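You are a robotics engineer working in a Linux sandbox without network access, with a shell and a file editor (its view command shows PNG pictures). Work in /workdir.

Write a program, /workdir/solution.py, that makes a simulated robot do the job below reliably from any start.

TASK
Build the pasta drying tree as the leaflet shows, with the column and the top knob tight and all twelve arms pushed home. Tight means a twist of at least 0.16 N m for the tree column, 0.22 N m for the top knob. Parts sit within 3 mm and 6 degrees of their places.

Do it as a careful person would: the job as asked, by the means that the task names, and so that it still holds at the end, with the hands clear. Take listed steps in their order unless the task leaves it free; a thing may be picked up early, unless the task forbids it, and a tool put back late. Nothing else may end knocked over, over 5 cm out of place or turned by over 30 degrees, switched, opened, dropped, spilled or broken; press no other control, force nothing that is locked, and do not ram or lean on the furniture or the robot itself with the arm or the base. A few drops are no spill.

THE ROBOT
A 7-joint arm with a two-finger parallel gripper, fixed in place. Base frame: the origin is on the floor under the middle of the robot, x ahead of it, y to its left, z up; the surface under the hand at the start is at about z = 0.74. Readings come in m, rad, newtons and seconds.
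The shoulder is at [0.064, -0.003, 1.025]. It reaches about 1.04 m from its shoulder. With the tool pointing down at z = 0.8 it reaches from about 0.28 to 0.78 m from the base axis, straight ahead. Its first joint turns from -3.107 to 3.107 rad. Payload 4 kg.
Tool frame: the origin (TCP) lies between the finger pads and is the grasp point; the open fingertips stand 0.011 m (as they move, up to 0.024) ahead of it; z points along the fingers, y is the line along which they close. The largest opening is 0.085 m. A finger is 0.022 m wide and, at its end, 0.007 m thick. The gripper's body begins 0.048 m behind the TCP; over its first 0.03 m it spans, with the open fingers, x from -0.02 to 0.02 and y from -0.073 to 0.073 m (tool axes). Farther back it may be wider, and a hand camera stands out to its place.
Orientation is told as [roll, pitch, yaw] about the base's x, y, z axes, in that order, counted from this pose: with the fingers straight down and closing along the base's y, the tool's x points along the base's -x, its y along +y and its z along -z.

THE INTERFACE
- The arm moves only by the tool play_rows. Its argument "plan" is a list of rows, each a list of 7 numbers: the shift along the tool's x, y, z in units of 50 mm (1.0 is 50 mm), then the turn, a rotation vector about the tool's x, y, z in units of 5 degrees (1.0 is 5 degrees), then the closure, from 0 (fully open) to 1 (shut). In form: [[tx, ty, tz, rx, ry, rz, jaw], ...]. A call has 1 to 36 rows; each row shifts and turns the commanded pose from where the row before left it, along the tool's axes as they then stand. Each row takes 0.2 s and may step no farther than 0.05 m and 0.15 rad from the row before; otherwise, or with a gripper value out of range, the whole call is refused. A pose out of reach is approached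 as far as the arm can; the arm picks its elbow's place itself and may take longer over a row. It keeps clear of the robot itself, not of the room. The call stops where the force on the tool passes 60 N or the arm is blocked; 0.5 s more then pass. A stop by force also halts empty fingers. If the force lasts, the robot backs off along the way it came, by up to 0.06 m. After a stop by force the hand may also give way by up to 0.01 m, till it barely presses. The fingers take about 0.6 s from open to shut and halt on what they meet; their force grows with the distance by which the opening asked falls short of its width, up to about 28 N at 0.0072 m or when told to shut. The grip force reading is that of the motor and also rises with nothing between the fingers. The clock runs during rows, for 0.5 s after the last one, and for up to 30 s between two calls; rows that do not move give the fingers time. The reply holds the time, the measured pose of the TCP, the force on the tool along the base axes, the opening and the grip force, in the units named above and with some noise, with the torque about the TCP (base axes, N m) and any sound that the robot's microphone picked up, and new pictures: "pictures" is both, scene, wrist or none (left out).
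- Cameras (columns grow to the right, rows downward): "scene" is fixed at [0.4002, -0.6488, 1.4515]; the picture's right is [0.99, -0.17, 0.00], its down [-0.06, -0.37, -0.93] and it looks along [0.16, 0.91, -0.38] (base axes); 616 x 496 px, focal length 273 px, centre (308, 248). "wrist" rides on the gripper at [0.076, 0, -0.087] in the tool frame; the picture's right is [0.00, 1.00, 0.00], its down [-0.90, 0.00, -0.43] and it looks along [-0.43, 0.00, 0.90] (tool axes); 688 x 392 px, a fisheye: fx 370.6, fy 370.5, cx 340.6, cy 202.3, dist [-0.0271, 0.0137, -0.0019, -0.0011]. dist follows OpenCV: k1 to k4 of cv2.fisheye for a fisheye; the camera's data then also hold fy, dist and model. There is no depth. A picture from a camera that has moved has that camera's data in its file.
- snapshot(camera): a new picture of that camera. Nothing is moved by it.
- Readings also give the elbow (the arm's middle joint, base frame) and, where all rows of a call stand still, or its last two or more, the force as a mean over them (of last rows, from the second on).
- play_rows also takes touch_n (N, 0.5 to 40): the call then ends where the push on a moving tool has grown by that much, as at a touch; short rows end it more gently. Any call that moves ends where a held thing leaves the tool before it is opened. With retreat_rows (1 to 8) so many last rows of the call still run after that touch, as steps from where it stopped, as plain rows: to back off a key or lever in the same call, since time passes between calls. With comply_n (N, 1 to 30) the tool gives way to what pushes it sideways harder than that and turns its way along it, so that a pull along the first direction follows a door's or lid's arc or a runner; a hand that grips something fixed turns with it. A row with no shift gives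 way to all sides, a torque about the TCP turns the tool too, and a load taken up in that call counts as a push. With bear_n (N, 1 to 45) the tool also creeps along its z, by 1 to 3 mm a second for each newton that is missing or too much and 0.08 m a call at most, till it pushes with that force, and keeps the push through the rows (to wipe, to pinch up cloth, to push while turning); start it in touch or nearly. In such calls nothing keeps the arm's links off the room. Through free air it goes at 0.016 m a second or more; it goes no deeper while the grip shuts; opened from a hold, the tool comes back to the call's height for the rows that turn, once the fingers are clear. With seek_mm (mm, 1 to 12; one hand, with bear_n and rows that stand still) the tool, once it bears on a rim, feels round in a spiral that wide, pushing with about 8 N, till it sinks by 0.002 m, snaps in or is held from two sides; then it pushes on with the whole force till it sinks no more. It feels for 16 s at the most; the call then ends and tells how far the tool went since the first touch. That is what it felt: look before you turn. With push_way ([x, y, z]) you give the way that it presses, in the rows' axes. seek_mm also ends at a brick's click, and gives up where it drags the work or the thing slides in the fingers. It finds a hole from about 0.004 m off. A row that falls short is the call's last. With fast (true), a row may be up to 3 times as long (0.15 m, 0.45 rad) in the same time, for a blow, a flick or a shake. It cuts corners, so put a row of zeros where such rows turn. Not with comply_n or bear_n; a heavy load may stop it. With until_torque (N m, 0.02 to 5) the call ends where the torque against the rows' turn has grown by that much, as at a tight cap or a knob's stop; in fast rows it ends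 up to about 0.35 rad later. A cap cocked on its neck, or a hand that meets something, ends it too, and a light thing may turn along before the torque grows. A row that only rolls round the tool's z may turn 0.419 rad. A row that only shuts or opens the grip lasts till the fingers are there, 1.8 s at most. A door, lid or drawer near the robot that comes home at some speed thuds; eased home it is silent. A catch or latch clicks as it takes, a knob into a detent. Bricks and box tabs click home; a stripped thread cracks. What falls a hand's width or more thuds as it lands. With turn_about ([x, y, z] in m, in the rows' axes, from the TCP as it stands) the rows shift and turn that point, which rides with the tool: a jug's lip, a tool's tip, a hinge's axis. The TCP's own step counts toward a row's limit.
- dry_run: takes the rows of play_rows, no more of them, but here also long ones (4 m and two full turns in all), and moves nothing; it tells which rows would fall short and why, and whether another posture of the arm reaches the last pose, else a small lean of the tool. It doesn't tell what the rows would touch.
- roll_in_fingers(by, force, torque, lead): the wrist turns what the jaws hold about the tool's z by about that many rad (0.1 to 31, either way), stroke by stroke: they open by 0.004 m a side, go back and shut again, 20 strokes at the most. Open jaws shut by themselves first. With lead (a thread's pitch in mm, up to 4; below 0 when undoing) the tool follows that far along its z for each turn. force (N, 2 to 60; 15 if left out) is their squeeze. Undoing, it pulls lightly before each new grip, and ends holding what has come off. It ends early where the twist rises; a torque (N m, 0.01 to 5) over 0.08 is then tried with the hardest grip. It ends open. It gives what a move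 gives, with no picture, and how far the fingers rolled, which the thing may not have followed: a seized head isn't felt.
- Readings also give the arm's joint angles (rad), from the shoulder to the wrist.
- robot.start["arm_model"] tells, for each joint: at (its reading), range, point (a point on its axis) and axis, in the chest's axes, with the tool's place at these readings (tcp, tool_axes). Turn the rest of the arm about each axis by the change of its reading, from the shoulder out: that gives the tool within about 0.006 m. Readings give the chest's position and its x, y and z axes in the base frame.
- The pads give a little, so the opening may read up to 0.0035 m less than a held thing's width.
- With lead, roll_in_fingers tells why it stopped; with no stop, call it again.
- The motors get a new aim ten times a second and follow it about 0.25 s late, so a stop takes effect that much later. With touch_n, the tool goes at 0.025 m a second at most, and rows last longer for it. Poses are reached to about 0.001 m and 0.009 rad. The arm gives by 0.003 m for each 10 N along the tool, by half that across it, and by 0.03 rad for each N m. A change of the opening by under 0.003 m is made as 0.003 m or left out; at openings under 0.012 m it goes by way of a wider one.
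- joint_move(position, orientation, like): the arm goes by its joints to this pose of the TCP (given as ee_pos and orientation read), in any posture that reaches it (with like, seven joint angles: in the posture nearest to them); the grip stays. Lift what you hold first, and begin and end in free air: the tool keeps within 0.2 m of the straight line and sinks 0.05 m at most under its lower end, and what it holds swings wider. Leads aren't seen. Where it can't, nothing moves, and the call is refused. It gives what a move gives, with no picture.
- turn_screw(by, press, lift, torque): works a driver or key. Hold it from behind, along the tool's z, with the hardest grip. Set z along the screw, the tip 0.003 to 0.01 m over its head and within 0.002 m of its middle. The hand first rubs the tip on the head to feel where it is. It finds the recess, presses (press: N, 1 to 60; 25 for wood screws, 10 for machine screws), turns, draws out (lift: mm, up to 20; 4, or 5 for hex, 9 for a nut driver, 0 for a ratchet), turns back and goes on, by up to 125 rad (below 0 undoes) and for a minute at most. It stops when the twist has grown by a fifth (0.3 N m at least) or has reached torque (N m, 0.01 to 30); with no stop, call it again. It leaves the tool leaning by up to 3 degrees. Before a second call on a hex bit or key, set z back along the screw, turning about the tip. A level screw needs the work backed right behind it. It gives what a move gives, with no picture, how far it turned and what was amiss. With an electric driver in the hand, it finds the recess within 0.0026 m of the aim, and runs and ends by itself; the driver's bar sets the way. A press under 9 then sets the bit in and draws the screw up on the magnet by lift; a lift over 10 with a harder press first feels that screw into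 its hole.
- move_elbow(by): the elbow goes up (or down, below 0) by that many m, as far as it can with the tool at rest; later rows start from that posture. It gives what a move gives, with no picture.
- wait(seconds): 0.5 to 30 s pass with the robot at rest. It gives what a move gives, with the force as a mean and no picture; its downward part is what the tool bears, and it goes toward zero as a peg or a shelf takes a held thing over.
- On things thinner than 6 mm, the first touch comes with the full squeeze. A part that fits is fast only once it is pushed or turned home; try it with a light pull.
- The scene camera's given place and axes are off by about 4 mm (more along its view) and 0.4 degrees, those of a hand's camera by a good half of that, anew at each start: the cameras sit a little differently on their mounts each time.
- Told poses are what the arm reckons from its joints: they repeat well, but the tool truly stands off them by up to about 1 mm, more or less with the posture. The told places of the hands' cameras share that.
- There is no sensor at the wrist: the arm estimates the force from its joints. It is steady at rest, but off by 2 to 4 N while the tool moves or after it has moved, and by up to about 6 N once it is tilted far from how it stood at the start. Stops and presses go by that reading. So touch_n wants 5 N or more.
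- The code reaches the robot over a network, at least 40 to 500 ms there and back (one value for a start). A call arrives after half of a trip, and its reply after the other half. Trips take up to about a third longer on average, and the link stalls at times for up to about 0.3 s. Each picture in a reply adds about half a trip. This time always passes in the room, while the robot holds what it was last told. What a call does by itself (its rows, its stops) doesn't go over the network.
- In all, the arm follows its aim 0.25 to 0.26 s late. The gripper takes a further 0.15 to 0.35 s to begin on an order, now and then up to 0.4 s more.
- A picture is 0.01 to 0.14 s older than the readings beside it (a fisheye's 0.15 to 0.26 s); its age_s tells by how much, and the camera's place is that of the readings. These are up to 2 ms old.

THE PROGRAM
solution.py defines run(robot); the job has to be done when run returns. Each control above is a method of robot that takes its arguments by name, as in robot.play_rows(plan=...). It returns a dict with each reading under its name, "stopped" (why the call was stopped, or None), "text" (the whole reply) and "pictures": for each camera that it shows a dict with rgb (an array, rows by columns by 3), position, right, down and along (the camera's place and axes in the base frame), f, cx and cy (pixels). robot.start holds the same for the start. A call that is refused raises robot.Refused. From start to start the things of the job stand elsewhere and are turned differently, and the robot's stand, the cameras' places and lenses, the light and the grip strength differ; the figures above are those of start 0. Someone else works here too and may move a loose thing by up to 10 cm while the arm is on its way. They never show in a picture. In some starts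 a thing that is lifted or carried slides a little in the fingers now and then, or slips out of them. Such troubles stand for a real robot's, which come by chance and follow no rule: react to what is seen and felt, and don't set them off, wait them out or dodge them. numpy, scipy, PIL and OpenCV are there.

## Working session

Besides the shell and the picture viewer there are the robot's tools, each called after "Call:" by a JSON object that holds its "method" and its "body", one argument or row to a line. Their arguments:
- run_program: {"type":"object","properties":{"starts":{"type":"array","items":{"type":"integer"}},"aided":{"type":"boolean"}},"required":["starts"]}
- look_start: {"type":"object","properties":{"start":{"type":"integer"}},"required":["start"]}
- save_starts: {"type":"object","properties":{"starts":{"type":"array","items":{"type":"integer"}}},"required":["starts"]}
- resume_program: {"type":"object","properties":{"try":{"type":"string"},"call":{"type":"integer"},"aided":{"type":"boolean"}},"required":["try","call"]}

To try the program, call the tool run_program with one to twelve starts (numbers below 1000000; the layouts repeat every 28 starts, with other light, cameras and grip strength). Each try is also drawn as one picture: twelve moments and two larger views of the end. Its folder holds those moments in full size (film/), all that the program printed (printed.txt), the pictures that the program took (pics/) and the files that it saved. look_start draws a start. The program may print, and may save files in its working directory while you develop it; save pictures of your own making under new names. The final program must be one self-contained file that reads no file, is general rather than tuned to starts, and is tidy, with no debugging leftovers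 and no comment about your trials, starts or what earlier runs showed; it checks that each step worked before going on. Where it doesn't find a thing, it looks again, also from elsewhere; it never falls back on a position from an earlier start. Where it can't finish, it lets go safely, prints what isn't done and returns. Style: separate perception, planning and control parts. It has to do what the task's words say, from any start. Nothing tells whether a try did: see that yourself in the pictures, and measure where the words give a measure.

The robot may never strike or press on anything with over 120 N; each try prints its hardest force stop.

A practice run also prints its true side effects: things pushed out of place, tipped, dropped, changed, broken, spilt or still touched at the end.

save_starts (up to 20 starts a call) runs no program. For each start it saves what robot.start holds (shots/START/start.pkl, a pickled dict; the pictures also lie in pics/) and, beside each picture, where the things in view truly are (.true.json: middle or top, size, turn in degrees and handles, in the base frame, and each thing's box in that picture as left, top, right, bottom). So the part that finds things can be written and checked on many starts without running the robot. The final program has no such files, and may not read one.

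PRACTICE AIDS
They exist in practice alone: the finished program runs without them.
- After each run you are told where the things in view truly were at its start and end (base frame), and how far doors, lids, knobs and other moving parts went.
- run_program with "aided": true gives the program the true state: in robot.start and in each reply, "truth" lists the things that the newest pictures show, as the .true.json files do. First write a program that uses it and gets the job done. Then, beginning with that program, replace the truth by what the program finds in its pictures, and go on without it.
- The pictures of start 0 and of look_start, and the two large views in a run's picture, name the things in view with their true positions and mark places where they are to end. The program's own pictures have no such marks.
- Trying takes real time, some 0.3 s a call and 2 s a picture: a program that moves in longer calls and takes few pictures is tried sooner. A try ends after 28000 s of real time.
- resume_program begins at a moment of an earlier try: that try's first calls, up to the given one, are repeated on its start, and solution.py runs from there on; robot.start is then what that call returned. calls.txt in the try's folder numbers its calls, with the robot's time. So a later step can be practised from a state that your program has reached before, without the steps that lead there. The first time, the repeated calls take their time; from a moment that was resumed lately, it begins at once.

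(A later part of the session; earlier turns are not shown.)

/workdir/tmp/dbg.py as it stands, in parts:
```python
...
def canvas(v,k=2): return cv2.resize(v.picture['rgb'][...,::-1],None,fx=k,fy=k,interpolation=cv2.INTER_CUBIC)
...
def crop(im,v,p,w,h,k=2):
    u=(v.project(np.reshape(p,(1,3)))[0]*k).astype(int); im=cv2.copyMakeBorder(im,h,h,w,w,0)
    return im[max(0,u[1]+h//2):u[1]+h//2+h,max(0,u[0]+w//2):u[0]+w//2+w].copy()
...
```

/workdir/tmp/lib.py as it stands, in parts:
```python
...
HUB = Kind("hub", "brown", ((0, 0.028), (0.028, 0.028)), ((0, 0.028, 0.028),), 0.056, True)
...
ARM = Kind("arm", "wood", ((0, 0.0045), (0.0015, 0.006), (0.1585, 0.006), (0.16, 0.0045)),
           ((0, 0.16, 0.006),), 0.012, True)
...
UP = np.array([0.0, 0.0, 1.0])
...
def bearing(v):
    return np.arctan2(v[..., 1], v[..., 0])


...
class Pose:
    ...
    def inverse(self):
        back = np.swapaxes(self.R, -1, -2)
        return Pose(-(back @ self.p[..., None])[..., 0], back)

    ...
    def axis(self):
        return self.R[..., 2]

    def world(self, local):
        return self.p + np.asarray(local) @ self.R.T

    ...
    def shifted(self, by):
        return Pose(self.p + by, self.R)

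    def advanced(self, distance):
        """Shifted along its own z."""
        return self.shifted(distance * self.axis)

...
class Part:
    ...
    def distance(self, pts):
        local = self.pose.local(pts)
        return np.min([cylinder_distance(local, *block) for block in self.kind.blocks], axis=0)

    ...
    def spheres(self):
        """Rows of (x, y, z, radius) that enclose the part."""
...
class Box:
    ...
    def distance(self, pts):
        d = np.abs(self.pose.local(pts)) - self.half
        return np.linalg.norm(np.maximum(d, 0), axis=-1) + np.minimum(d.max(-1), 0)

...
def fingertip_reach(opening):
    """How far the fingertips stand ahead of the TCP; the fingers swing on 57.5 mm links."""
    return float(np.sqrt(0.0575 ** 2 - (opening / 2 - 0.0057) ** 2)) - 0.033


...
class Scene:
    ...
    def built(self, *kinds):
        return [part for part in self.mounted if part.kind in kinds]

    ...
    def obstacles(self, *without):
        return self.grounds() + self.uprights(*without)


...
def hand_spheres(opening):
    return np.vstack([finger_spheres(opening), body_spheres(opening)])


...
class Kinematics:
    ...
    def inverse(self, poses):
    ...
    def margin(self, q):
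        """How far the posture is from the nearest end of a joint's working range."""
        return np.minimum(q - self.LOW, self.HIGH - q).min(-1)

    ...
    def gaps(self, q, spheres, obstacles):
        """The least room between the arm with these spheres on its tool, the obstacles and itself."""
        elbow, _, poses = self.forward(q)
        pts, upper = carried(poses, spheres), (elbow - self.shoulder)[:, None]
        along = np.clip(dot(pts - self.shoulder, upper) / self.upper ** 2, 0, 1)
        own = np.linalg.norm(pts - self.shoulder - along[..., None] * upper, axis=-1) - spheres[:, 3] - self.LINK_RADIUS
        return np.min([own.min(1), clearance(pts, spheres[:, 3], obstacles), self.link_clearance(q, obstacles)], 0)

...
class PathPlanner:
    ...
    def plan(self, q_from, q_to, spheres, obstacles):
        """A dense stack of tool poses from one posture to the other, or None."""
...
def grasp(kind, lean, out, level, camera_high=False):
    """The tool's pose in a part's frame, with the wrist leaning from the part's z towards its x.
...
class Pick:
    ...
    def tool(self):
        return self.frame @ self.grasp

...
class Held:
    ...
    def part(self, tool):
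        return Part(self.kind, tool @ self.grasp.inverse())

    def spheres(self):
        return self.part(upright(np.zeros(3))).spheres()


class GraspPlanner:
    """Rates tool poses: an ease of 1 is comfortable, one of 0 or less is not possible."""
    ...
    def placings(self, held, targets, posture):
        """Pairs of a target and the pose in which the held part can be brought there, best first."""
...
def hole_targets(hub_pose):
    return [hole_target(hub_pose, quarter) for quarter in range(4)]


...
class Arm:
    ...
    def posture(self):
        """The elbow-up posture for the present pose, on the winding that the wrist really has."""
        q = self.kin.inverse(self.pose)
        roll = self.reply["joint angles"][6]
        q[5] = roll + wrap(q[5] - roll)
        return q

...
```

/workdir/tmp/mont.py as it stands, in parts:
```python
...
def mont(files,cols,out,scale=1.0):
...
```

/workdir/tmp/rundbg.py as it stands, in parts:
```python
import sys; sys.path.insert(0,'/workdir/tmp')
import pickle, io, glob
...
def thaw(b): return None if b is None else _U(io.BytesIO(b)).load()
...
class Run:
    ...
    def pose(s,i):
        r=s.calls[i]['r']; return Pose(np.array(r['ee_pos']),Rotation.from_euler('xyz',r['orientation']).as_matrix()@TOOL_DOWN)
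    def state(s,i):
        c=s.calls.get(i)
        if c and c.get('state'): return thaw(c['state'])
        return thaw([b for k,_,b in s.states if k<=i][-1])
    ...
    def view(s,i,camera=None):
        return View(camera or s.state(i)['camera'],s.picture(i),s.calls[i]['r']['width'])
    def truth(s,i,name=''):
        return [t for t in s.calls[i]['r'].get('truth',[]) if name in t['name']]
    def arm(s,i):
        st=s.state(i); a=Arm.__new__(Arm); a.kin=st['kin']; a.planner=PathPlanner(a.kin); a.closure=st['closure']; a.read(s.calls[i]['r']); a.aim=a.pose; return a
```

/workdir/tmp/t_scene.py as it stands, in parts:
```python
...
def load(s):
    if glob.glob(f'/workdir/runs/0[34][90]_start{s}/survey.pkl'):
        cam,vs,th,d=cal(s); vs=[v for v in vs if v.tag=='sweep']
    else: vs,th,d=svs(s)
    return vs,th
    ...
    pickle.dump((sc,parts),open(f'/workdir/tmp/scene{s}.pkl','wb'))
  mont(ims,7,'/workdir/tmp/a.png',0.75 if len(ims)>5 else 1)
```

View /workdir/runs/041_start2/film.png

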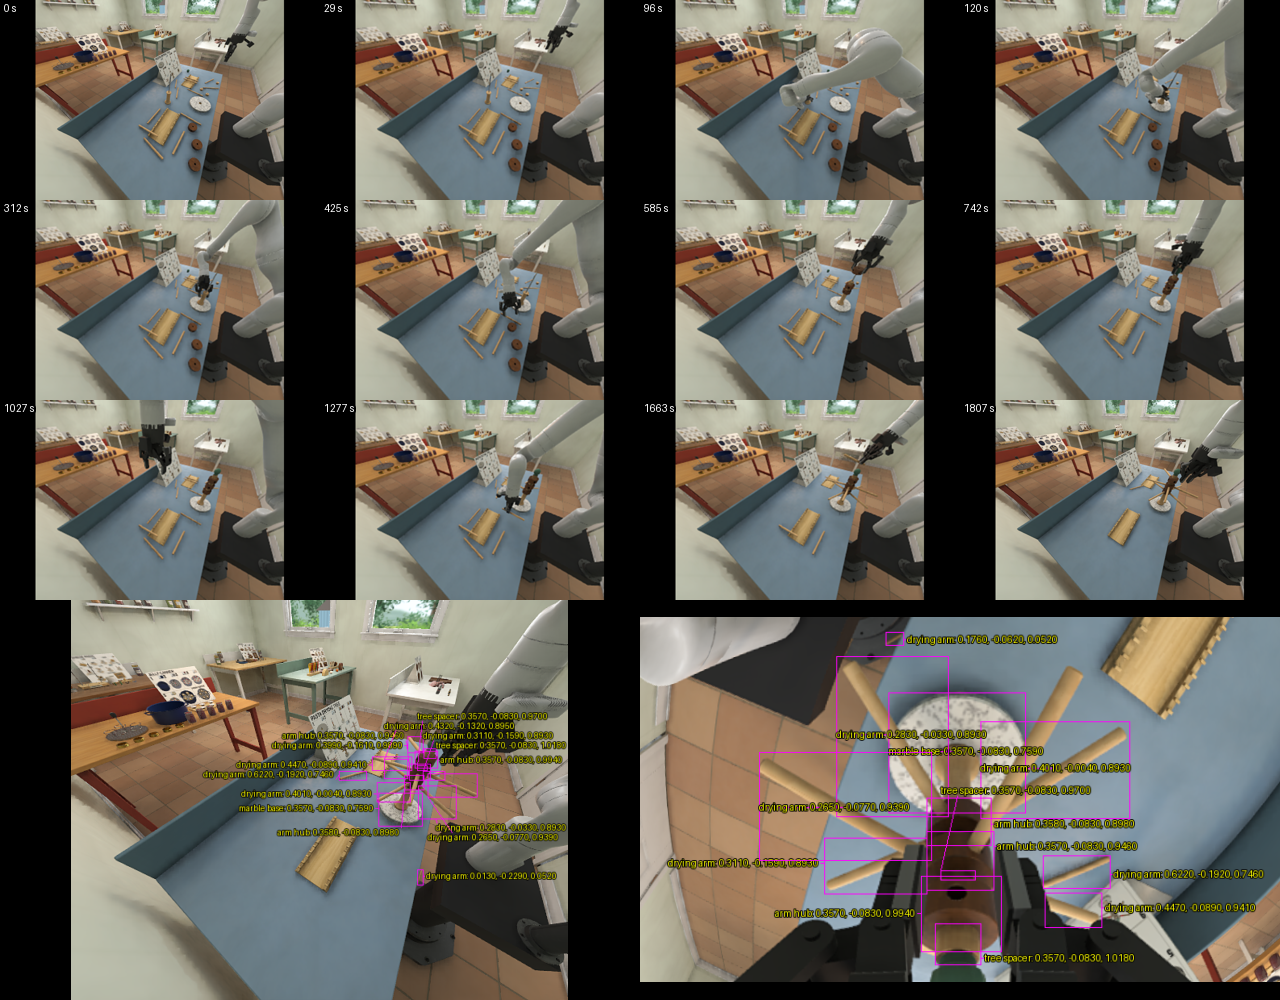

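```bash
cd /workdir && cat > tmp/t_held.py <<'EOF'
import sys; sys.path.insert(0,'/workdir/tmp')
from rundbg import *
for name in sys.argv[1:]:
    r=Run(name); print(name)
    for i in r.pics:
        st=r.state(i)
        if not st or not st['held']: continue
        h=st['held']; tool=r.pose(i); part=h.part(tool)
        ts=[t for t in r.truth(i) if h.kind.name in t['name'].split()[-1]]
        if not ts: continue
        t=min(ts,key=lambda t:np.linalg.norm(t['centre']-part.middle))
        d=np.array(t['centre'])-part.middle
        tilt=np.degrees(np.arccos(abs(part.pose.axis[2])))
        lean=np.degrees(np.arccos(-tool.axis[2]))
        print(i,h.kind.name,'d_world',(d*1e3).round(1),'d_tool',(tool.R.T@d*1e3).round(1),'tilt exp',round(tilt if h.kind is not ARM else 90-tilt,1),'true',t['tilt'],t.get('foot_top_z'),'yaw',round(np.degrees(bearing(part.pose.axis if h.kind is ARM else part.pose.R[:,0]))%(180 if h.kind is ARM else 90),1),t['yaw']%(180 if h.kind is ARM else 90),'lean',round(lean),'tip in part',(h.grasp.world(fingertip_reach(h.kind.grip_width)*UP)*1e3).round(0),'w',r.calls[i]['r']['width'])
EOF
python3 tmp/t_held.py 041_start2 041_start1 041_start3; python3 - <<'EOF'
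import sys; sys.path.insert(0,'/workdir/tmp')
from rundbg import *
r=Run('041_start2')
P=[i for i in r.pics if r.state(i) and r.state(i)['held'] and r.state(i)['held'].kind is ARM]
print(P, r.pics[-16:])
sel=[]
for i in P[-4:]:
    k=r.pics.index(i); sel+=r.pics[k-2:k+2]
mont([r.files[i] for i in sel],4,'/workdir/tmp/a.png',0.7)
EOF
```

```text
041_start2
124 hub d_world [-0.  -0.8 -0. ] d_tool [ 0.6  0.1 -0.5] tilt exp 0.2 true 0 [1.069, 1.097] yaw 59.5 59.0 lean 37 tip in part [-1.  2. 11.] w 0.0554
138 spacer d_world [-0.9 -2.6 -0.7] d_tool [ 2.4  0.2 -1.5] tilt exp 0.1 true 0 [1.069, 1.089] yaw 75.1 15.0 lean 46 tip in part [-7. -0. 12.] w 0.0281
155 hub d_world [-0.5 -0.2 -0.2] d_tool [ 0.4  0.5 -0.1] tilt exp 0.3 true 0 [1.069, 1.097] yaw 88.4 89.0 lean 37 tip in part [-5.  1. 11.] w 0.0572
175 spacer d_world [-0.4 -1.4 -0. ] d_tool [ 1.2  0.1 -0.9] tilt exp 0.2 true 0 [1.07, 1.09] yaw 74.8 50.0 lean 38 tip in part [-5.  0. 12.] w 0.0281
197 hub d_world [-0.1  0.3  0.1] d_tool [-0.3  0.2 -0. ] tilt exp 0.1 true 0 [1.068, 1.096] yaw 28.1 28.0 lean 20 tip in part [-2.  3.  7.] w 0.0554
233 spacer d_world [-1.1 -0.8  0.1] d_tool [ 0.9  0.5 -0.8] tilt exp 0.1 true 0 [1.069, 1.089] yaw 60.0 78.0 lean 37 tip in part [-6. -0. 10.] w 0.0274
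421 arm d_world [-0.7  0.9 -0.2] d_tool [-0.8 -0.4  0.6] tilt exp 28.2 true 29 [0.94, 1.027] yaw 148.8 149.0 lean 28 tip in part [-4.  0. 95.] w 0.0119
440 arm d_world [-0.3  0.   2.4] d_tool [-1.   0.3 -2.2] tilt exp 19.9 true 20 [0.955, 1.021] yaw 58.9 59.0 lean 28 tip in part [ -2.  -0. 110.] w 0.0119
473 arm d_world [-0.2 -0.7  1.8] d_tool [-0.2 -0.2 -2. ] tilt exp 20.0 true 20 [0.949, 1.015] yaw 57.3 57.0 lean 29 tip in part [-3. -0. 95.] w 0.0119
492 arm d_world [ 0.8  0.8 -0.1] d_tool [ 1.   0.3 -0.5] tilt exp 37.2 true 35 [0.935, 1.036] yaw 59.0 59.0 lean 29 tip in part [-3. -0. 96.] w 0.0119
526 arm d_world [ 0.1  0.5 -1.5] d_tool [0.9 0.5 1.2] tilt exp 28.3 true 29 [0.939, 1.026] yaw 147.2 147.0 lean 28 tip in part [-4.  0. 95.] w 0.0119
545 arm d_world [ 0.4  0.4 -0. ] d_tool [ 0.3 -0.4 -0.1] tilt exp 28.6 true 30 [0.992, 1.081] yaw 178.4 178.0 lean 28 tip in part [-9. -0. 96.] w 0.0115
565 arm d_world [  -1.5   35.1 -147.2] d_tool [101.8  -2.  112. ] tilt exp 28.9 true 45 [0.879, 0.907] yaw 87.9 147.0 lean 29 tip in part [ -4.  -0. 110.] w 0.0119
585 arm d_world [-0.1 -1.4 -1.1] d_tool [1.8 0.1 0.3] tilt exp 28.7 true 29 [0.984, 1.072] yaw 88.5 88.0 lean 29 tip in part [-2.  0. 94.] w 0.0115
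605 arm d_world [ 23.5 -13.6 -90.2] d_tool [ 22.8 -13.1  90.5] tilt exp 28.6 true 15 [0.928, 0.954] yaw 0.3 90.0 lean 29 tip in part [-4.  0. 95.] w 0.0119
624 arm d_world [-1.5 -1.1  3.5] d_tool [-0.1 -0.3 -3.9] tilt exp 19.5 true 20 [1.055, 1.122] yaw 27.6 28.0 lean 28 tip in part [ -2.   0. 125.] w 0.0119
646 arm d_world [-0.3  0.6 -0.5] d_tool [-0.4 -0.   0.7] tilt exp 28.4 true 30 [1.041, 1.126] yaw 117.6 118.0 lean 29 tip in part [-9.  0. 95.] w 0.0115
671 arm d_world [  52.2 -158.1  -94.1] d_tool [ 24.2 164.4  94.7] tilt exp 29.1 true 15 [0.977, 1.002] yaw 26.6 118.0 lean 29 tip in part [-9. -0. 95.] w 0.0115
694 arm d_world [-0.6  0.7 -0.9] d_tool [ 1.2 -0.1  0.4] tilt exp 20.3 true 21 [1.041, 1.108] yaw 120.2 120.0 lean 29 tip in part [-1. -0. 95.] w 0.0115
041_start1
100 hub d_world [-0.7  1.3 -0.1] d_tool [ 1.  -0.3 -0.9] tilt exp 0.2 true 0 [1.069, 1.098] yaw 78.8 79.0 lean 46 tip in part [-3.  6. 12.] w 0.0555
114 spacer d_world [-1.7  1.1 -0.4] d_tool [ 1.7  0.  -1.2] tilt exp 0.0 true 0 [1.069, 1.089] yaw 59.8 27.0 lean 46 tip in part [-7. -0. 11.] w 0.028
151 hub d_world [-1.6 -1.9 -0.7] d_tool [ 2.2 -0.4 -1.3] tilt exp 0.1 true 0 [1.069, 1.097] yaw 18.5 18.0 lean 46 tip in part [-6. -3. 12.] w 0.056
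168 spacer d_world [ 0.  -0.6 -0.2] d_tool [ 0.6 -0.  -0.2] tilt exp 0.1 true 0 [1.069, 1.089] yaw 89.9 58.0 lean 37 tip in part [-6. -0. 11.] w 0.028
182 hub d_world [-0.2  0.3 -0.2] d_tool [0.1 0.4 0.2] tilt exp 0.0 true 0 [1.068, 1.096] yaw 46.2 47.0 lean 37 tip in part [-0.  5. 10.] w 0.056
196 spacer d_world [ 0.2 -0.8  0.1] d_tool [ 0.6 -0.2 -0.6] tilt exp 0.2 true 0 [1.07, 1.09] yaw 0.0 43.0 lean 37 tip in part [-5. -0. 11.] w 0.0272
331 arm d_world [ 0.6  1.3 -0.8] d_tool [1.6 0.1 0.1] tilt exp 28.8 true 30 [0.944, 1.033] yaw 68.9 69.0 lean 29 tip in part [-9. -0. 95.] w 0.0115
350 arm d_world [-0.1 -0.3 -1.2] d_tool [0.8 0.  0.9] tilt exp 28.7 true 30 [0.942, 1.031] yaw 68.1 68.0 lean 29 tip in part [-9. -0. 95.] w 0.0115
041_start3
78 hub d_world [-2.   0.8 -0.6] d_tool [ 2.  -0.2 -1.1] tilt exp 0.3 true 0 [1.068, 1.097] yaw 26.5 27.0 lean 46 tip in part [-4.  5. 12.] w 0.0557
92 spacer d_world [-0.8  1.3  0. ] d_tool [ 1.   0.3 -1.1] tilt exp 0.1 true 0 [1.069, 1.089] yaw 45.1 27.0 lean 46 tip in part [-7. -0. 12.] w 0.0272
108 hub d_world [ 2.8 -1.8  0.6] d_tool [2.7 0.3 2. ] tilt exp 0.2 true 2 [1.068, 1.098] yaw 57.7 61.0 lean 46 tip in part [-7. -1. 12.] w 0.056
150 spacer d_world [ 0.6 -1.8 -0.1] d_tool [ 1.6 -0.1 -1. ] tilt exp 0.2 true 0 [1.069, 1.089] yaw 15.2 51.0 lean 38 tip in part [-6.  0. 11.] w 0.0275
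164 hub d_world [ 0.3 -0.6 -0.4] d_tool [ 0.8 -0.2 -0.1] tilt exp 0.1 true 0 [1.069, 1.097] yaw 88.0 88.0 lean 37 tip in part [-1.  6. 11.] w 0.0573
178 spacer d_world [ 1.5 -1.6  0.3] d_tool [ 1.6  0.  -1.6] tilt exp 0.2 true 0 [1.068, 1.088] yaw 44.9 38.0 lean 37 tip in part [-5. -0. 10.] w 0.0275
395 arm d_world [-0.5  0.  -0.3] d_tool [-0.3 -0.   0.5] tilt exp 28.8 true 30 [0.944, 1.033] yaw 174.6 175.0 lean 29 tip in part [-10.  -0.  95.] w 0.0115
[421, 440, 473, 492, 526, 545, 565, 585, 605, 624, 646, 671, 694] [616, 618, 624, 636, 638, 640, 646, 661, 663, 665, 671, 683, 685, 688, 694, 706]
```

View /workdir/tmp/a.png

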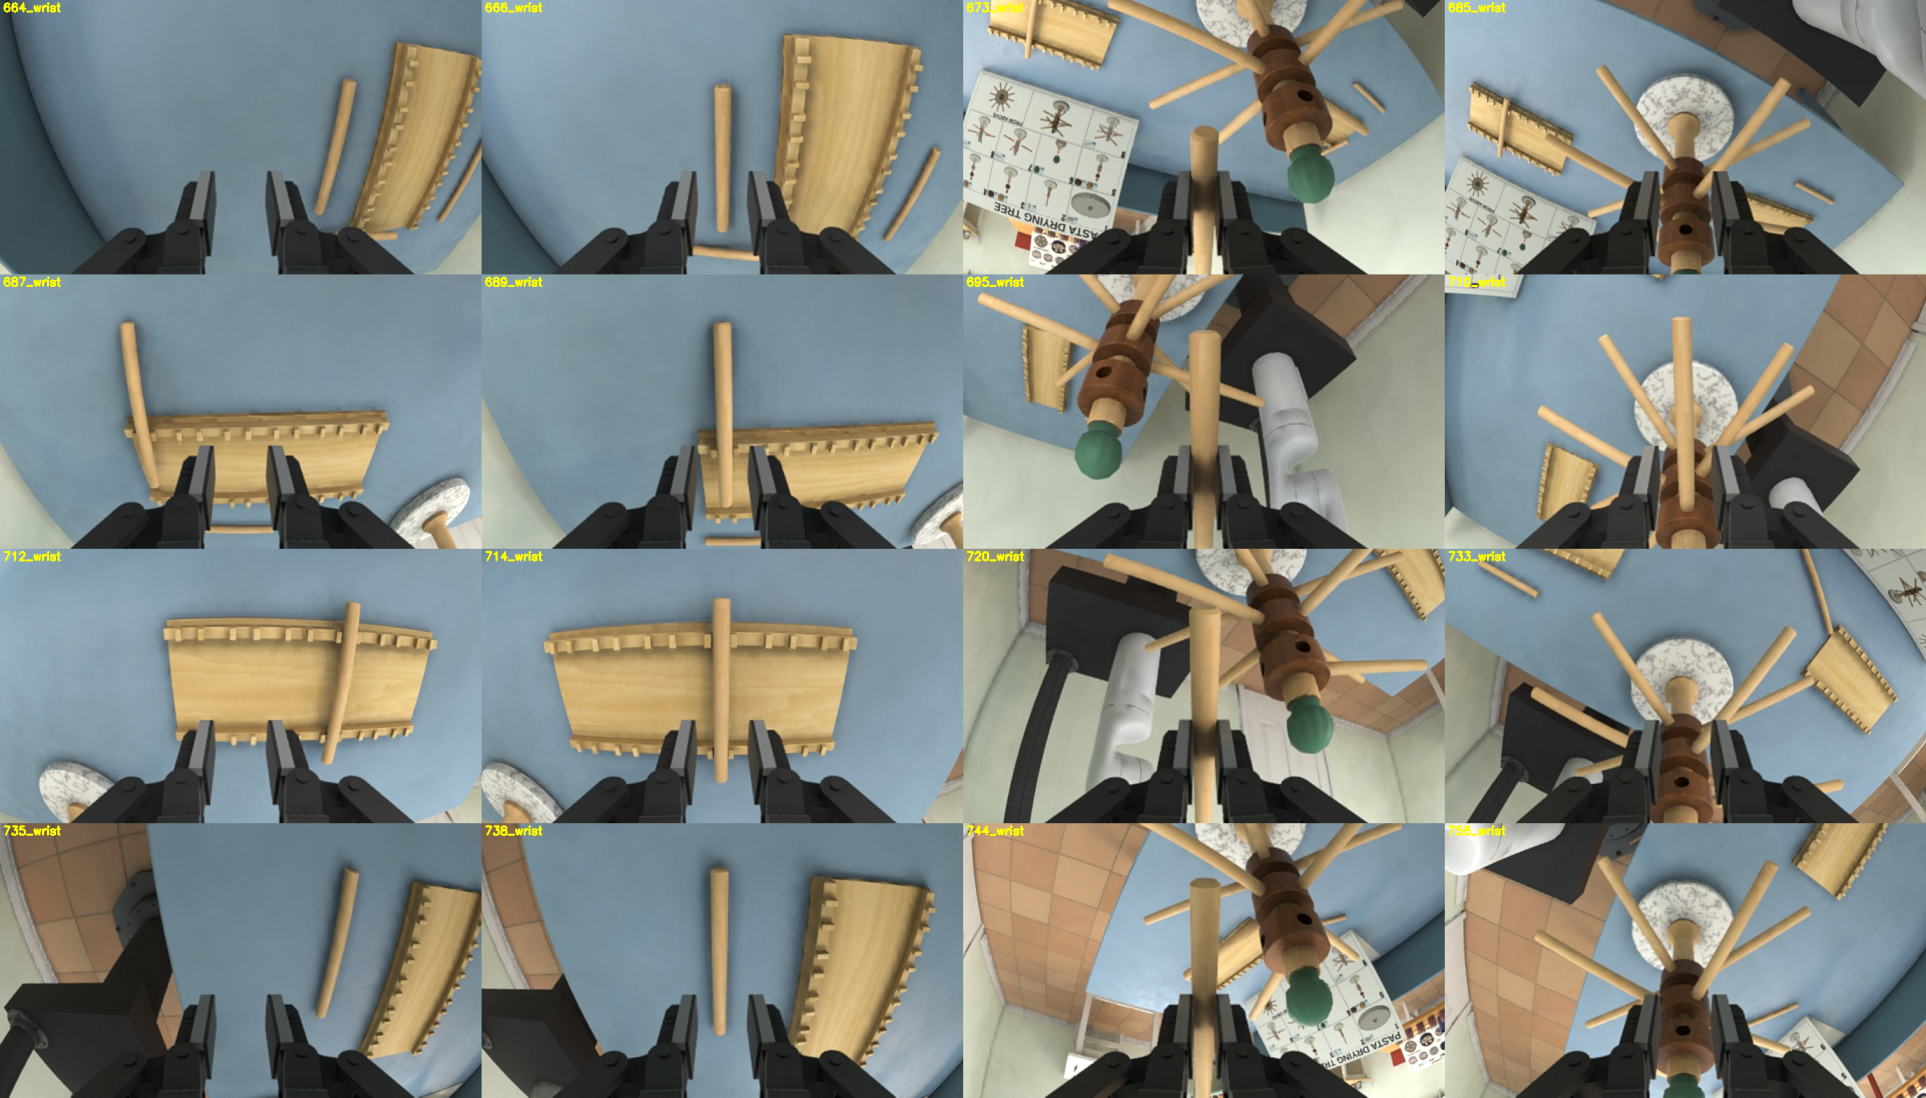

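```bash
cd /workdir && for e in e16 e17 e18 e19 e20; do echo "## $e"; cat exp/$e.py; done; ls runs | tr '\n' ' '
```

```text
## e16
def run(robot):
    arm=Arm(robot); arm.closure=arm.closure_for(0.05)
    rod=np.array([0.4405,0.2862,0.764])
    obst=[Floor(0.745),Cylinder(rod,0.02,0.31),Cylinder(rod,0.03,0.26)]
    arm.move(arm.aim.shifted(0.07*UP)); snap(arm); arm.raise_elbow()
    d=np.array([0.59,0.312,0.746]); a=np.radians(69)
    R=tool_axes(a)
    g=d+0.025*heading(a)+0.020*UP
    arm.travel(Pose(g+0.06*UP,R),obst,opening=0.035)
    arm.move(Pose(g,R)); arm.grip(0); tip=arm.pose.local(d-0.08*heading(a)); print(tip)
    arm.move(Pose(g+0.1*UP,R))
    a=np.radians(-22); R=tool_axes(a)
    c=at_height(rod,0.994)
    arm.travel(holding(tip,c+0.05*heading(a),R),obst,load=rod_spheres(tip,tip+[0.16,0,0],0.006)); say(arm,'front')
    def go(s,pic=False):
        arm.play(arm.line(arm.aim,holding(tip,c+s*1e-3*heading(a),R),0.002)+[holding(tip,c+s*1e-3*heading(a),R)]*3)
        t=arm.pose.world(tip)-c
        print(f"s={s:.0f} tip {t@heading(a)*1e3:.1f} {t@heading(a+np.pi/2)*1e3:.1f} {t[2]*1e3:.1f} F {arm.force@heading(a):.1f} {arm.force@heading(a+np.pi/2):.1f} {arm.force[2]:.1f}", heard(arm))
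        if pic:
            r=robot.snapshot(camera='scene'); r['truth']=[t for t in r['truth'] if t['centre'][2]>0.98 and 'spacer' not in t['name'] or 'base' in t['name']]; near(r,rod)
    go(32,True); go(26); go(22); go(18,True); go(16); go(14); go(12,True); go(10); go(8); go(6,True); go(10); go(12); go(14); go(16,True); go(20,True)
## e17
def run(robot):
    arm=Arm(robot); arm.closure=1
    rod=np.array([0.4405,0.2862,0.764]); tip=np.array([-0.1045,0,0.02])
    a=np.radians(-22); R=tool_axes(a)
    c=at_height(rod,0.994)
    def see():
        r=robot.snapshot(camera='scene'); print([(t['name'],t['centre'],t['yaw'],t['tilt'],t['foot_top_z']) for t in r['truth'] if level_distance(t['centre'],rod)<0.13 and (t['centre'][2]>0.98 and 'spacer' not in t['name'] or 'base' in t['name'])])
    def go(s,pic=False):
        arm.play(arm.line(arm.aim,holding(tip,c+s*1e-3*heading(a),R),0.002)+[holding(tip,c+s*1e-3*heading(a),R)]*3)
        t=arm.pose.world(tip)-c
        print(f"s={s:.0f} tip {t@heading(a)*1e3:.1f} {t@heading(a+np.pi/2)*1e3:.1f} {t[2]*1e3:.1f} F {arm.force@heading(a):.1f} {arm.force@heading(a+np.pi/2):.1f} {arm.force[2]:.1f}", heard(arm))
        if pic: see()
    go(10); go(6); go(3,True); go(0,True); go(6); go(9,True)
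    arm.grip(0.03); print(heard(arm)); see(); robot.wait(seconds=10); see()
    arm.move(arm.aim.shifted(0.05*UP)); see()
    obst=[Floor(0.76),Cylinder(rod,0.03,0.31),Capsule(c,c+0.17*heading(a),0.006)]
    b=a-np.pi/2; R=tool_axes(b,0.9)
    arm.travel(holding(CAMERA_PLACE,c+0.19*heading(b)+0.0*UP+0.03*heading(a),R),obst,opening=0.085); snap(arm)
## e18
def run(robot):
    arm=Arm(robot); arm.closure=1
    rod=np.array([0.4405,0.2862,0.764]); tip=np.array([-0.1045,0,0.02])
    obst=[Floor(0.76),Cylinder(rod,0.03,0.31)]
    a=np.radians(-22); R=tool_axes(a)
    arm.move(holding(tip,at_height(rod,0.994)+0.045*heading(a),R))
    a=np.radians(-15); R=tool_axes(a); c=at_height(rod,0.898)
    arm.move(holding(tip,c+0.045*heading(a),R))
    def see():
        r=robot.snapshot(camera='scene'); print('   ',[(t['centre'],t['yaw'],t['tilt']) for t in r['truth'] if level_distance(t['centre'],rod)<0.13 and (0.88<t['centre'][2]<0.91 or 'base' in t['name'])])
    def go(s,pic=False,step=0.002):
        arm.play(arm.line(arm.aim,holding(tip,c+s*1e-3*heading(a),R),step)+[holding(tip,c+s*1e-3*heading(a),R)]*3)
        t=arm.pose.world(tip)-c
        print(f"s={s:.0f} tip {t@heading(a)*1e3:.1f} {t@heading(a+np.pi/2)*1e3:.1f} {t[2]*1e3:.1f} F {arm.force@heading(a):.1f} {arm.force@heading(a+np.pi/2):.1f} {arm.force[2]:.1f}", heard(arm))
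        if pic: see()
    go(32); go(20); go(10,True); go(2,True); go(10); go(16,True)
    for s0,s1,step in ((22,2,0.01),(24,0,0.024),(26,-4,0.04)):
        go(s0); go(s1,True,step); go(10); go(16,True)
## e19
def run(robot):
    arm=Arm(robot); arm.closure=1
    rod=np.array([0.4402,0.2854,0.764]); tip=np.array([-0.1045,0,0.02])
    a=np.radians(-15); R=tool_axes(a); c=at_height(rod,0.898)
    obst=[Floor(0.745),Cylinder(rod,0.03,0.31),Capsule(c,c+0.17*heading(a),0.006)]
    def see():
        r=robot.snapshot(camera='scene'); print('   ',[(t['centre'],t['yaw'],t['tilt']) for t in r['truth'] if level_distance(t['centre'],rod)<0.13 and (0.87<t['centre'][2]<0.91 or 'base' in t['name'])])
    def go(s,pic=False,step=0.002):
        arm.play(arm.line(arm.aim,holding(tip,c+s*1e-3*heading(a),R),step)+[holding(tip,c+s*1e-3*heading(a),R)]*3)
        t=arm.pose.world(tip)-c
        print(f"s={s:.0f} tip {t@heading(a)*1e3:.1f} {t@heading(a+np.pi/2)*1e3:.1f} {t[2]*1e3:.1f} F {arm.force@heading(a):.1f} {arm.force@heading(a+np.pi/2):.1f} {arm.force[2]:.1f}", heard(arm))
        if pic: see()
    arm.closure=arm.closure_for(0.03)
    d=np.array([0.581,0.037,0.746]); a=np.radians(35)
    R=tool_axes(a)
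    g=d+0.025*heading(a)+0.020*UP
    arm.travel(Pose(g+0.06*UP,R),obst,opening=0.035)
    arm.move(Pose(g,R)); arm.grip(0); tip=arm.pose.local(d-0.08*heading(a)); print(tip)
    arm.move(Pose(g+0.1*UP,R))
    a=np.radians(75); R=tool_axes(a)
    arm.travel(holding(tip,c+0.05*heading(a),R),obst,load=rod_spheres(tip,tip+[0.16,0,0],0.006))
    go(32); go(20); go(10,True); go(2,True); go(10); go(16,True); go(2); go(9); arm.grip(0.03); see()
## e20
def run(robot):
    arm=Arm(robot)
    obst=[Floor(0.745),Capsule(np.array([0.9,0.2,0.9]),np.array([0.7,0.45,0.9]),0.06),Cylinder(np.array([0.538,0.464,0.74]),0.02,0.28)]
    hub=np.array([0.243,0.311,0.754]); side=np.radians(185)
    R=tool_axes(side,0.785); g=Pose(hub+0.014*UP+0.0*heading(side),R)
    arm.travel(g.shifted(0.06*UP),obst,opening=0.085); arm.move(g); arm.grip(0); local=arm.pose.local(hub)
    arm.move(g.shifted(0.08*UP))
    side=np.radians(46); R=tool_axes(side,-0.786); c=np.array([0.713,0.1595,0.7887])
    arm.travel(holding(local,c+0.05*UP,R),obst)
    arm.move(holding(local,c+0.003*UP,R)); arm.move(holding(local,c-0.003*UP,R),step=0.002,touch_n=5); arm.grip(0.066); arm.move(arm.aim.shifted(0.08*UP),step=0.01)
    r=robot.snapshot(camera='scene'); near(r,c,0.04); snap(arm)
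    c=np.array([t['centre'] for t in r['truth'] if level_distance(t['centre'],c)<0.04][0])
    d=np.array([0.59,0.312,0.746]); a=np.radians(69); R=tool_axes(a)
    g=d+0.0*heading(a)+0.020*UP
    arm.travel(Pose(g+0.06*UP,R),obst,opening=0.035)
    arm.move(Pose(g,R)); arm.grip(0); tip=arm.pose.local(d-0.08*heading(a)); print(tip)
    arm.move(Pose(g+0.1*UP,R))
    R=tool_axes(np.radians(80),-np.pi/2)
    arm.travel(holding(tip,c+0.06*UP,R),obst); snap(arm)
    r=robot.snapshot(camera='scene'); near(r,c,0.04); c=np.array([t['centre'] for t in r['truth'] if 'hub' in t['name'] and level_distance(t['centre'],c)<0.04][0])
    def go(s,off,step=0.002):
        p=holding(tip,c+s*1e-3*UP+off,R)
        arm.play(arm.line(arm.aim,p,step)+[p]*3)
        t=arm.pose.world(tip)-c
        print(f"s={s:.0f} tip {t*1e3} F {arm.force}", heard(arm)); return t[2]
    for d in [(0,0),(0,2),(2,0),(-2,0),(0,-2),(2,2),(-2,-2),(2,-2),(-2,2)]:
        off=np.array([*d,0])*1e-3
        go(33,off,0.01)
        if go(22,off)<0.024: break
        go(33,off,0.01)
    for s in (12,8,4,0,-4,-8,-12): go(s,off); near(robot.snapshot(camera='scene'),c,0.04)
    go(30,off); near(robot.snapshot(camera='scene'),c,0.04)
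002_start1 003_start0 004_start0 005_start0 006_start0 007_start0 008_start0 009_start0 010_start0 011_start0 011_start1 011_start2 011_start3 011_start4 011_start5 011_start6 012_start0 013_start0 014_start0 015_start0 016_start0 017_start0 018_start0 019_start0 020_start0 021_start0 022_start0 023_start0 024_start0 025_start0 026_start0 027_start0 028_start0 029_start0 030_start0 031_start0 032_start0 033_start0 034_start0 035_start0 036_start0 037_start0 038_start10 038_start11 038_start12 038_start13 038_start7 038_start8 038_start9 039_start0 039_start1 039_start2 039_start3 039_start4 039_start5 039_start6 040_start0 041_start0 041_start1 041_start2 041_start3 
```

View /workdir/start0/pics/000_scene.png

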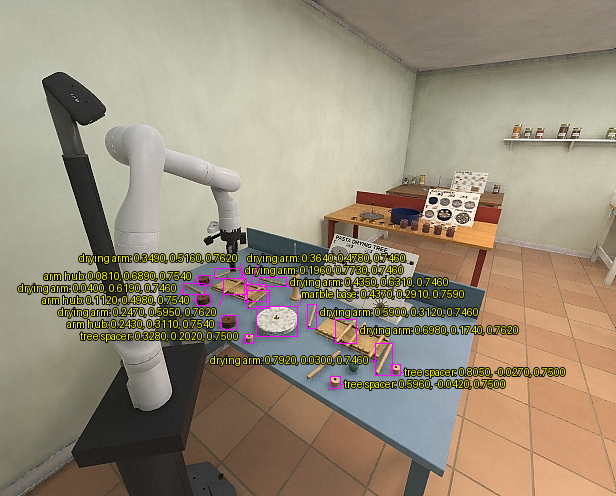

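```bash
cd /workdir && for r in 033 034 035 036 037; do echo "## $r"; grep -c . runs/${r}_start0/printed.txt; cut -c1-210 runs/${r}_start0/printed.txt | head -32; done; python3 -c "
import json;d=json.load(open('shots/0/pics/000_scene.true.json')) if 0 else None"; ls shots/0 shots/0/pics
```

```text
## 033
13
[-0.1047 -0.0001  0.0201]
s=32 tip 32.0 -0.2 -0.6 F 1.2 0.0 -0.6 []
s=20 tip 19.6 -0.5 -0.8 F 1.4 -1.7 2.4 []
s=10 tip 10.4 -0.3 -1.2 F 3.8 -1.7 0.8 []
    [([0.44, 0.286, 0.759], -45.0, 0), ([0.527, 0.262, 0.893], 165.0, 135), ([0.44, 0.285, 0.898], 165.0, 0), ([0.463, 0.373, 0.898], 75.0, 1)]
s=2 tip 7.0 -0.1 -0.1 F 11.8 -0.9 1.0 []
    [([0.44, 0.286, 0.76], -45.0, 1), ([0.526, 0.26, 0.894], 165.0, 136), ([0.439, 0.284, 0.899], 165.0, 1), ([0.462, 0.37, 0.899], 75.0, 1)]
s=10 tip 10.3 -0.0 -0.8 F 0.0 -1.6 2.2 []
s=16 tip 16.4 -0.2 -0.9 F -0.7 -2.1 -0.6 []
    [([0.44, 0.286, 0.759], -45.0, 0), ([0.526, 0.262, 0.893], 165.0, 135), ([0.44, 0.285, 0.898], 165.0, 0), ([0.464, 0.378, 0.898], 75.0, 1)]
s=2 tip 7.2 -0.1 0.1 F 8.3 -2.4 1.1 []
s=9 tip 9.2 -0.1 -0.5 F 1.0 -1.5 0.8 []
    [([0.44, 0.286, 0.759], -45.0, 0), ([0.526, 0.262, 0.893], 165.0, 135), ([0.44, 0.285, 0.898], 165.0, 0), ([0.463, 0.372, 0.895], 75.0, 3)]
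## 034
20
    hub [0.402, 0.099, 0.768] y50 t90
[-0.0796 -0.0001  0.0199]
s=33 tip [-0.258  -0.6506 32.6942] F [0.9 0.4 2.5] []
s=22 tip [-0.0877 -0.4937 22.1336] F [-0.2  0.7  1. ] []
s=12 tip [-0.4058 -0.5985 11.8336] F [0.4 1.  2.9] []
    arm [0.402, 0.098, 0.861] y-32 t90 ; hub [0.375, 0.101, 0.768] y-119 t90
s=8 tip [-0.3058 -0.6985  7.9336] F [0.  0.3 1.6] []
    arm [0.402, 0.098, 0.857] y-32 t90 ; hub [0.375, 0.101, 0.768] y-119 t90
s=4 tip [-0.1863 -0.8931  3.5336] F [ 0.6 -0.5  2.6] []
    arm [0.402, 0.098, 0.853] y-34 t90 ; hub [0.375, 0.101, 0.768] y-119 t90
s=0 tip [-0.1863 -0.9931 -0.4664] F [1.3 0.7 3.5] []
    arm [0.402, 0.098, 0.849] y-34 t90 ; hub [0.375, 0.101, 0.768] y-119 t90
s=-4 tip [-0.3867 -0.9933 -3.8664] F [0.3 0.7 2.5] []
    arm [0.402, 0.098, 0.845] y-32 t90 ; hub [0.375, 0.101, 0.768] y-119 t90
s=-8 tip [ 0.1333 -0.5878 -7.7663] F [ 1.5 -0.5  2.2] []
    arm [0.402, 0.098, 0.841] y-31 t90 ; hub [0.375, 0.101, 0.768] y-119 t90
s=-12 tip [  0.1358  -0.7869 -11.5663] F [-1.  -0.1  3. ] []
    arm [0.402, 0.098, 0.838] y-33 t90 ; hub [0.375, 0.101, 0.768] y-119 t90
s=30 tip [-0.0867 -0.5933 29.9336] F [ 0.1  1.2 -1.2] []
    arm [0.402, 0.098, 0.879] y-32 t90 ; hub [0.375, 0.101, 0.768] y-119 t90
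## 035
10
    
Traceback (most recent call last):
  File "solution.py", line 485, in run
    c=np.array([t['centre'] for t in r['truth'] if level_distance(t['centre'],c)<0.04][0])
               ~~~~~~~~~~~~~~~~~~~~~~~~~~~~~~~~~~~~~~~~~~~~~~~~~~~~~~~~~~~~~~~~~~~~~~~^^^
IndexError: list index out of range
## 036
12
    hub [0.401, 0.1, 0.768] y50 t90
[-0.0805 -0.0001  0.021 ]
    arm [0.4, 0.099, 0.908] y18 t90
Traceback (most recent call last):
  File "solution.py", line 493, in run
    r=robot.snapshot(camera='scene'); near(r,c,0.04); c=np.array([t['centre'] for t in r['truth'] if 'hub' in t['name'] and level_distance(t['centre'],c)<0.04][0])
                                                                 ~~~~~~~~~~~~~~~~~~~~~~~~~~~~~~~~~~~~~~~~~~~~~~~~~~~~~~~~~~~~~~~~~~~~~~~~~~~~~~~~~~~~~~~~~~~~~~^^^
IndexError: list index out of range
## 037
21
    hub [0.715, 0.16, 0.788] y139 t90 ; arm [0.698, 0.174, 0.762] y45 t13
[-0.0802 -0.0002  0.0203]
    arm [0.715, 0.16, 0.929] y79 t90 ; hub [0.715, 0.16, 0.788] y139 t90 ; arm [0.698, 0.174, 0.762] y45 t12
s=33 tip [-0.0394  0.407  33.1093] F [1.3 0.1 1.9] []
s=22 tip [ 0.1752  0.3045 22.8093] F [0.5 0.7 2.3] []
s=12 tip [ 0.2754  0.2669 12.3504] F [0.5 0.8 2.5] []
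    arm [0.715, 0.16, 0.881] y78 t90 ; hub [0.715, 0.16, 0.787] y-54 t90 ; arm [0.698, 0.175, 0.762] y45 t9
s=8 tip [0.0988 0.5631 8.8504] F [0.7 0.6 2. ] []
    arm [0.715, 0.16, 0.878] y77 t90 ; hub [0.715, 0.16, 0.787] y-51 t90 ; arm [0.698, 0.175, 0.762] y45 t9
s=4 tip [0.3843 0.9541 7.0544] F [ 1.  -0.4  7.6] []
    arm [0.715, 0.16, 0.876] y77 t90 ; hub [0.715, 0.161, 0.787] y-44 t90 ; arm [0.698, 0.175, 0.762] y46 t13
s=0 tip [1.0931 1.4549 6.5379] F [ 0.6 -0.5 11.5] []
    arm [0.716, 0.16, 0.876] y80 t89 ; hub [0.715, 0.161, 0.787] y-44 t90 ; arm [0.698, 0.175, 0.762] y46 t15
s=-4 tip [2.1683 2.1996 6.5644] F [-0.2 -0.7 15.1] []
    arm [0.717, 0.16, 0.875] y86 t89 ; hub [0.716, 0.162, 0.786] y-43 t90 ; arm [0.698, 0.175, 0.762] y46 t15
s=-8 tip [ 2.1498  0.5786 -6.0304] F [ 3.4 -0.2 18. ] []
    arm [0.716, 0.158, 0.875] y69 t87 ; hub [0.717, 0.163, 0.786] y-46 t90 ; arm [0.698, 0.175, 0.762] y45 t14
s=-12 tip [ 2.435   0.8896 -7.6977] F [ 2.3  1.4 19.4] []
    arm [0.716, 0.158, 0.875] y69 t87 ; hub [0.717, 0.163, 0.786] y-49 t90 ; arm [0.698, 0.175, 0.762] y45 t14
s=30 tip [-1.5197 -1.178  19.9423] F [ 0.5  1.7 -0.8] []
    arm [0.714, 0.158, 0.903] y76 t88 ; hub [0.715, 0.16, 0.787] y143 t90 ; arm [0.698, 0.175, 0.762] y46 t15
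shots/0:
pics
start.pkl

shots/0/pics:
000_scene.json
000_scene.png
000_scene.true.json
000_wrist.json
000_wrist.png
000_wrist.true.json
```

```bash
cd /workdir && cat > tmp/t_stuck.py <<'EOF'
import sys; sys.path.insert(0,'/workdir/tmp')
from rundbg import *
for name,key in (('041_start0','cannot be brought'),('041_start1','no clear path'),('041_start1','cannot be brought'),('041_start2','cannot be brought'),('041_start3','cannot be brought')):
    r=Run(name); i,msg,b=[s for s in r.states if key in s[1]][0]; st=thaw(b); sc,kin,held=st['scene'],st['kin'],st['held']
    a=r.arm(i); q=a.posture(); sph=hand_spheres(a.opening)
    if held: sph=np.vstack([sph,held.spheres()])
    print(name,i,msg,'q',q.round(2),'margin',kin.margin(q).round(2),'gap',kin.gaps(q[None],sph,sc.obstacles()))
    print('   ',[(type(o).__name__ if not isinstance(o,Part) else o.kind.name,round(float(g),4)) for o in sc.obstacles() if (g:=kin.gaps(q[None],sph,[o])[0])<0.03])
    for d in [(0,0,.03),(0,0,.08)]:
        qq=kin.inverse(a.pose.shifted(np.array(d))); print('   up',d,kin.margin(qq).round(2),kin.gaps(qq[None],sph,sc.obstacles()))
    if held:
        gp=GraspPlanner(kin,sc); hub=sc.built(HUB)[0]; arms=sc.built(ARM)
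        holes=[hole for hole in hole_targets(hub.pose) if all(arm.distance(hole.pose.advanced(0.03).p) > 0.01 for arm in arms)]
        for t,f in gp.placings(held,holes,q)[:3]:
            goal=(f@held.grasp).shifted(t.way_out); qg=kin.inverse(goal)
            print('   goal',qg.round(2),kin.gaps(qg[None],sph,sc.obstacles()),a.planner.plan(q,qg,sph,sc.obstacles()) is not None)
r=Run('041_start2')
for i in range(93,99): c=r.calls[i]; print(i,c['rows'],c['r']['width'],c['r']['grip_force'],c['r']['ee_pos'],c['r']['force'])
for i in range(694,706): c=r.calls[i]; print(i,c['rows'],c['r']['width'],c['r']['grip_force'],c['r']['ee_pos'],c['r']['force'])
EOF
python3 tmp/t_stuck.py
```

```text
041_start0 270 the arm cannot be brought to its place as it is held q [ 0.32  0.74  1.05 -0.23  1.8  -0.49] margin 0.2 gap [0.0372]
    []
   up (0, 0, 0.03) 0.12 [0.0413]
   up (0, 0, 0.08) -0.02 [0.05]
   goal [ 0.59  0.81  1.05  0.    1.28 -0.23] [0.009] False
   goal [ 0.72  0.88  0.94  0.24  1.41 -0.4 ] [0.009] False
   goal [ 0.46  0.79  1.13 -0.27  1.2  -0.  ] [0.009] False
041_start1 47 there is no clear path to a pose q [0.64 0.64 2.05 1.33 0.87 0.59] margin 0.42 gap [0.0213]
    [('column', 0.0213)]
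   up (0, 0, 0.03) 0.44 [0.0198]
   up (0, 0, 0.08) 0.48 [0.0343]
041_start1 350 the arm cannot be brought to its place as it is held q [-0.34  0.62  1.29 -0.53  1.26 -1.44] margin 0.74 gap [0.0381]
    []
   up (0, 0, 0.03) 0.67 [0.0429]
   up (0, 0, 0.08) 0.54 [0.05]
   goal [-0.2   0.5   1.64 -0.    1.   -1.77] [0.009] False
   goal [-0.23  0.68  1.35 -0.04  1.36 -1.73] [0.009] False
   goal [-0.16  0.37  1.92  0.1   0.62 -1.88] [0.009] False
041_start2 440 the arm cannot be brought to its place as it is held q [-1.   -0.02  2.19 -0.46  1.25 -0.9 ] margin 0.28 gap [0.0371]
    []
   up (0, 0, 0.03) 0.35 [0.0418]
   up (0, 0, 0.08) 0.47 [0.05]
   goal [-0.92  0.2   2.11 -0.18  0.89 -1.11] [0.009] False
   goal [-0.85  0.37  1.9  -0.08  1.15 -1.27] [0.009] False
   goal [0.21 0.4  1.81 0.12 1.04 0.72] [0.009] True
041_start3 395 the arm cannot be brought to its place as it is held q [ 0.4   0.76  1.01 -0.23  1.82 -0.5 ] margin 0.18 gap [0.0367]
    []
   up (0, 0, 0.03) 0.1 [0.0409]
   up (0, 0, 0.08) -0.05 [0.05]
   goal [ 0.67  0.84  0.99 -0.    1.31 -0.23] [0.009] False
   goal [ 0.79  0.92  0.88  0.24  1.44 -0.39] [0.009] False
   goal [ 0.45  0.5   1.64 -0.    1.   -1.59] [0.009] True
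93 1 0.0785 0.1 [0.3756, 0.2121, 0.8304] [2.6, 0.1, -1.2]
94 4 0.0785 0.0 [0.3614, 0.1871, 0.7945] [1.6, 0.2, -0.9]
95 9 0.0785 0.1 [0.3505, 0.1681, 0.7662] [0.4, 0.6, -1.6]
96 1 0.0562 28.5 [0.3506, 0.1682, 0.7665] [0.6, 0.6, -1.6]
97 6 0.0353 2.5 [0.3503, 0.1684, 0.8272] [1.7, 0.6, -2.7]
98 8 0.0 21.6 [0.4758, 0.0029, 0.8262] [1.8, 1.3, -0.8]
694 1 0.0115 28.8 [0.2685, -0.0804, 1.0906] [1.1, 1.0, -1.2]
695 9 0.0115 28.7 [0.2946, 0.0396, 1.0172] [0.5, 1.8, -0.1]
696 3 0.0115 28.7 [0.2985, 0.0316, 1.0178] [-0.7, 1.6, -0.2]
697 6 0.0 23.0 [0.3032, 0.0242, 1.0177] [0.0, 0.0, 0.3]
698 4 0.0 23.5 [0.3072, 0.0153, 1.0176] [-0.2, 0.2, -0.3]
699 5 0.0 23.2 [0.3105, 0.0092, 1.0177] [1.3, 0.3, 0.9]
700 3 0.0 23.4 [0.3113, 0.0076, 1.0176] [0.8, 0.7, 0.8]
701 3 0.0 23.3 [0.3126, 0.0056, 1.0177] [1.0, 2.0, 0.6]
702 3 0.0 23.4 [0.3131, 0.003, 1.0176] [0.5, 1.2, 0.3]
703 2 0.0 24.0 [0.3137, 0.0022, 1.0177] [0.7, 1.5, 1.0]
704 1 0.0259 0.0 [0.3136, 0.0022, 1.0177] [0.8, 1.5, 1.0]
705 6 0.0259 0.1 [0.3105, 0.0093, 1.0674] [1.0, -0.6, -0.3]
```

```bash
cd /workdir && cat > tmp/t_holes.py <<'EOF'
import sys; sys.path.insert(0,'/workdir/tmp')
from rundbg import *
ims=[]
for name,ids in (('041_start2',(243,421,440,526,545,585,624,671,694)),('041_start1',(106,206,283,321,331)),('041_start3',(395,)),('041_start0',(270,))):
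    r=Run(name)
    for i in ids:
        st=r.state(i); v=r.view(i); hubs=st['scene'].built(HUB)
        n=len(st['scene'].built(ARM))//4
        hub=hubs[min(n,len(hubs)-1)]
        im=canvas(v,3); c=crop(im,v,hub.middle,440,330,3); cv2.putText(c,f'{name[-1]}:{i}',(4,16),0,0.6,(0,255,255),2); ims.append(c)
mont(ims,4,'/workdir/tmp/a.png',1)
EOF
python3 tmp/t_holes.py
```

```text
(no output)
```

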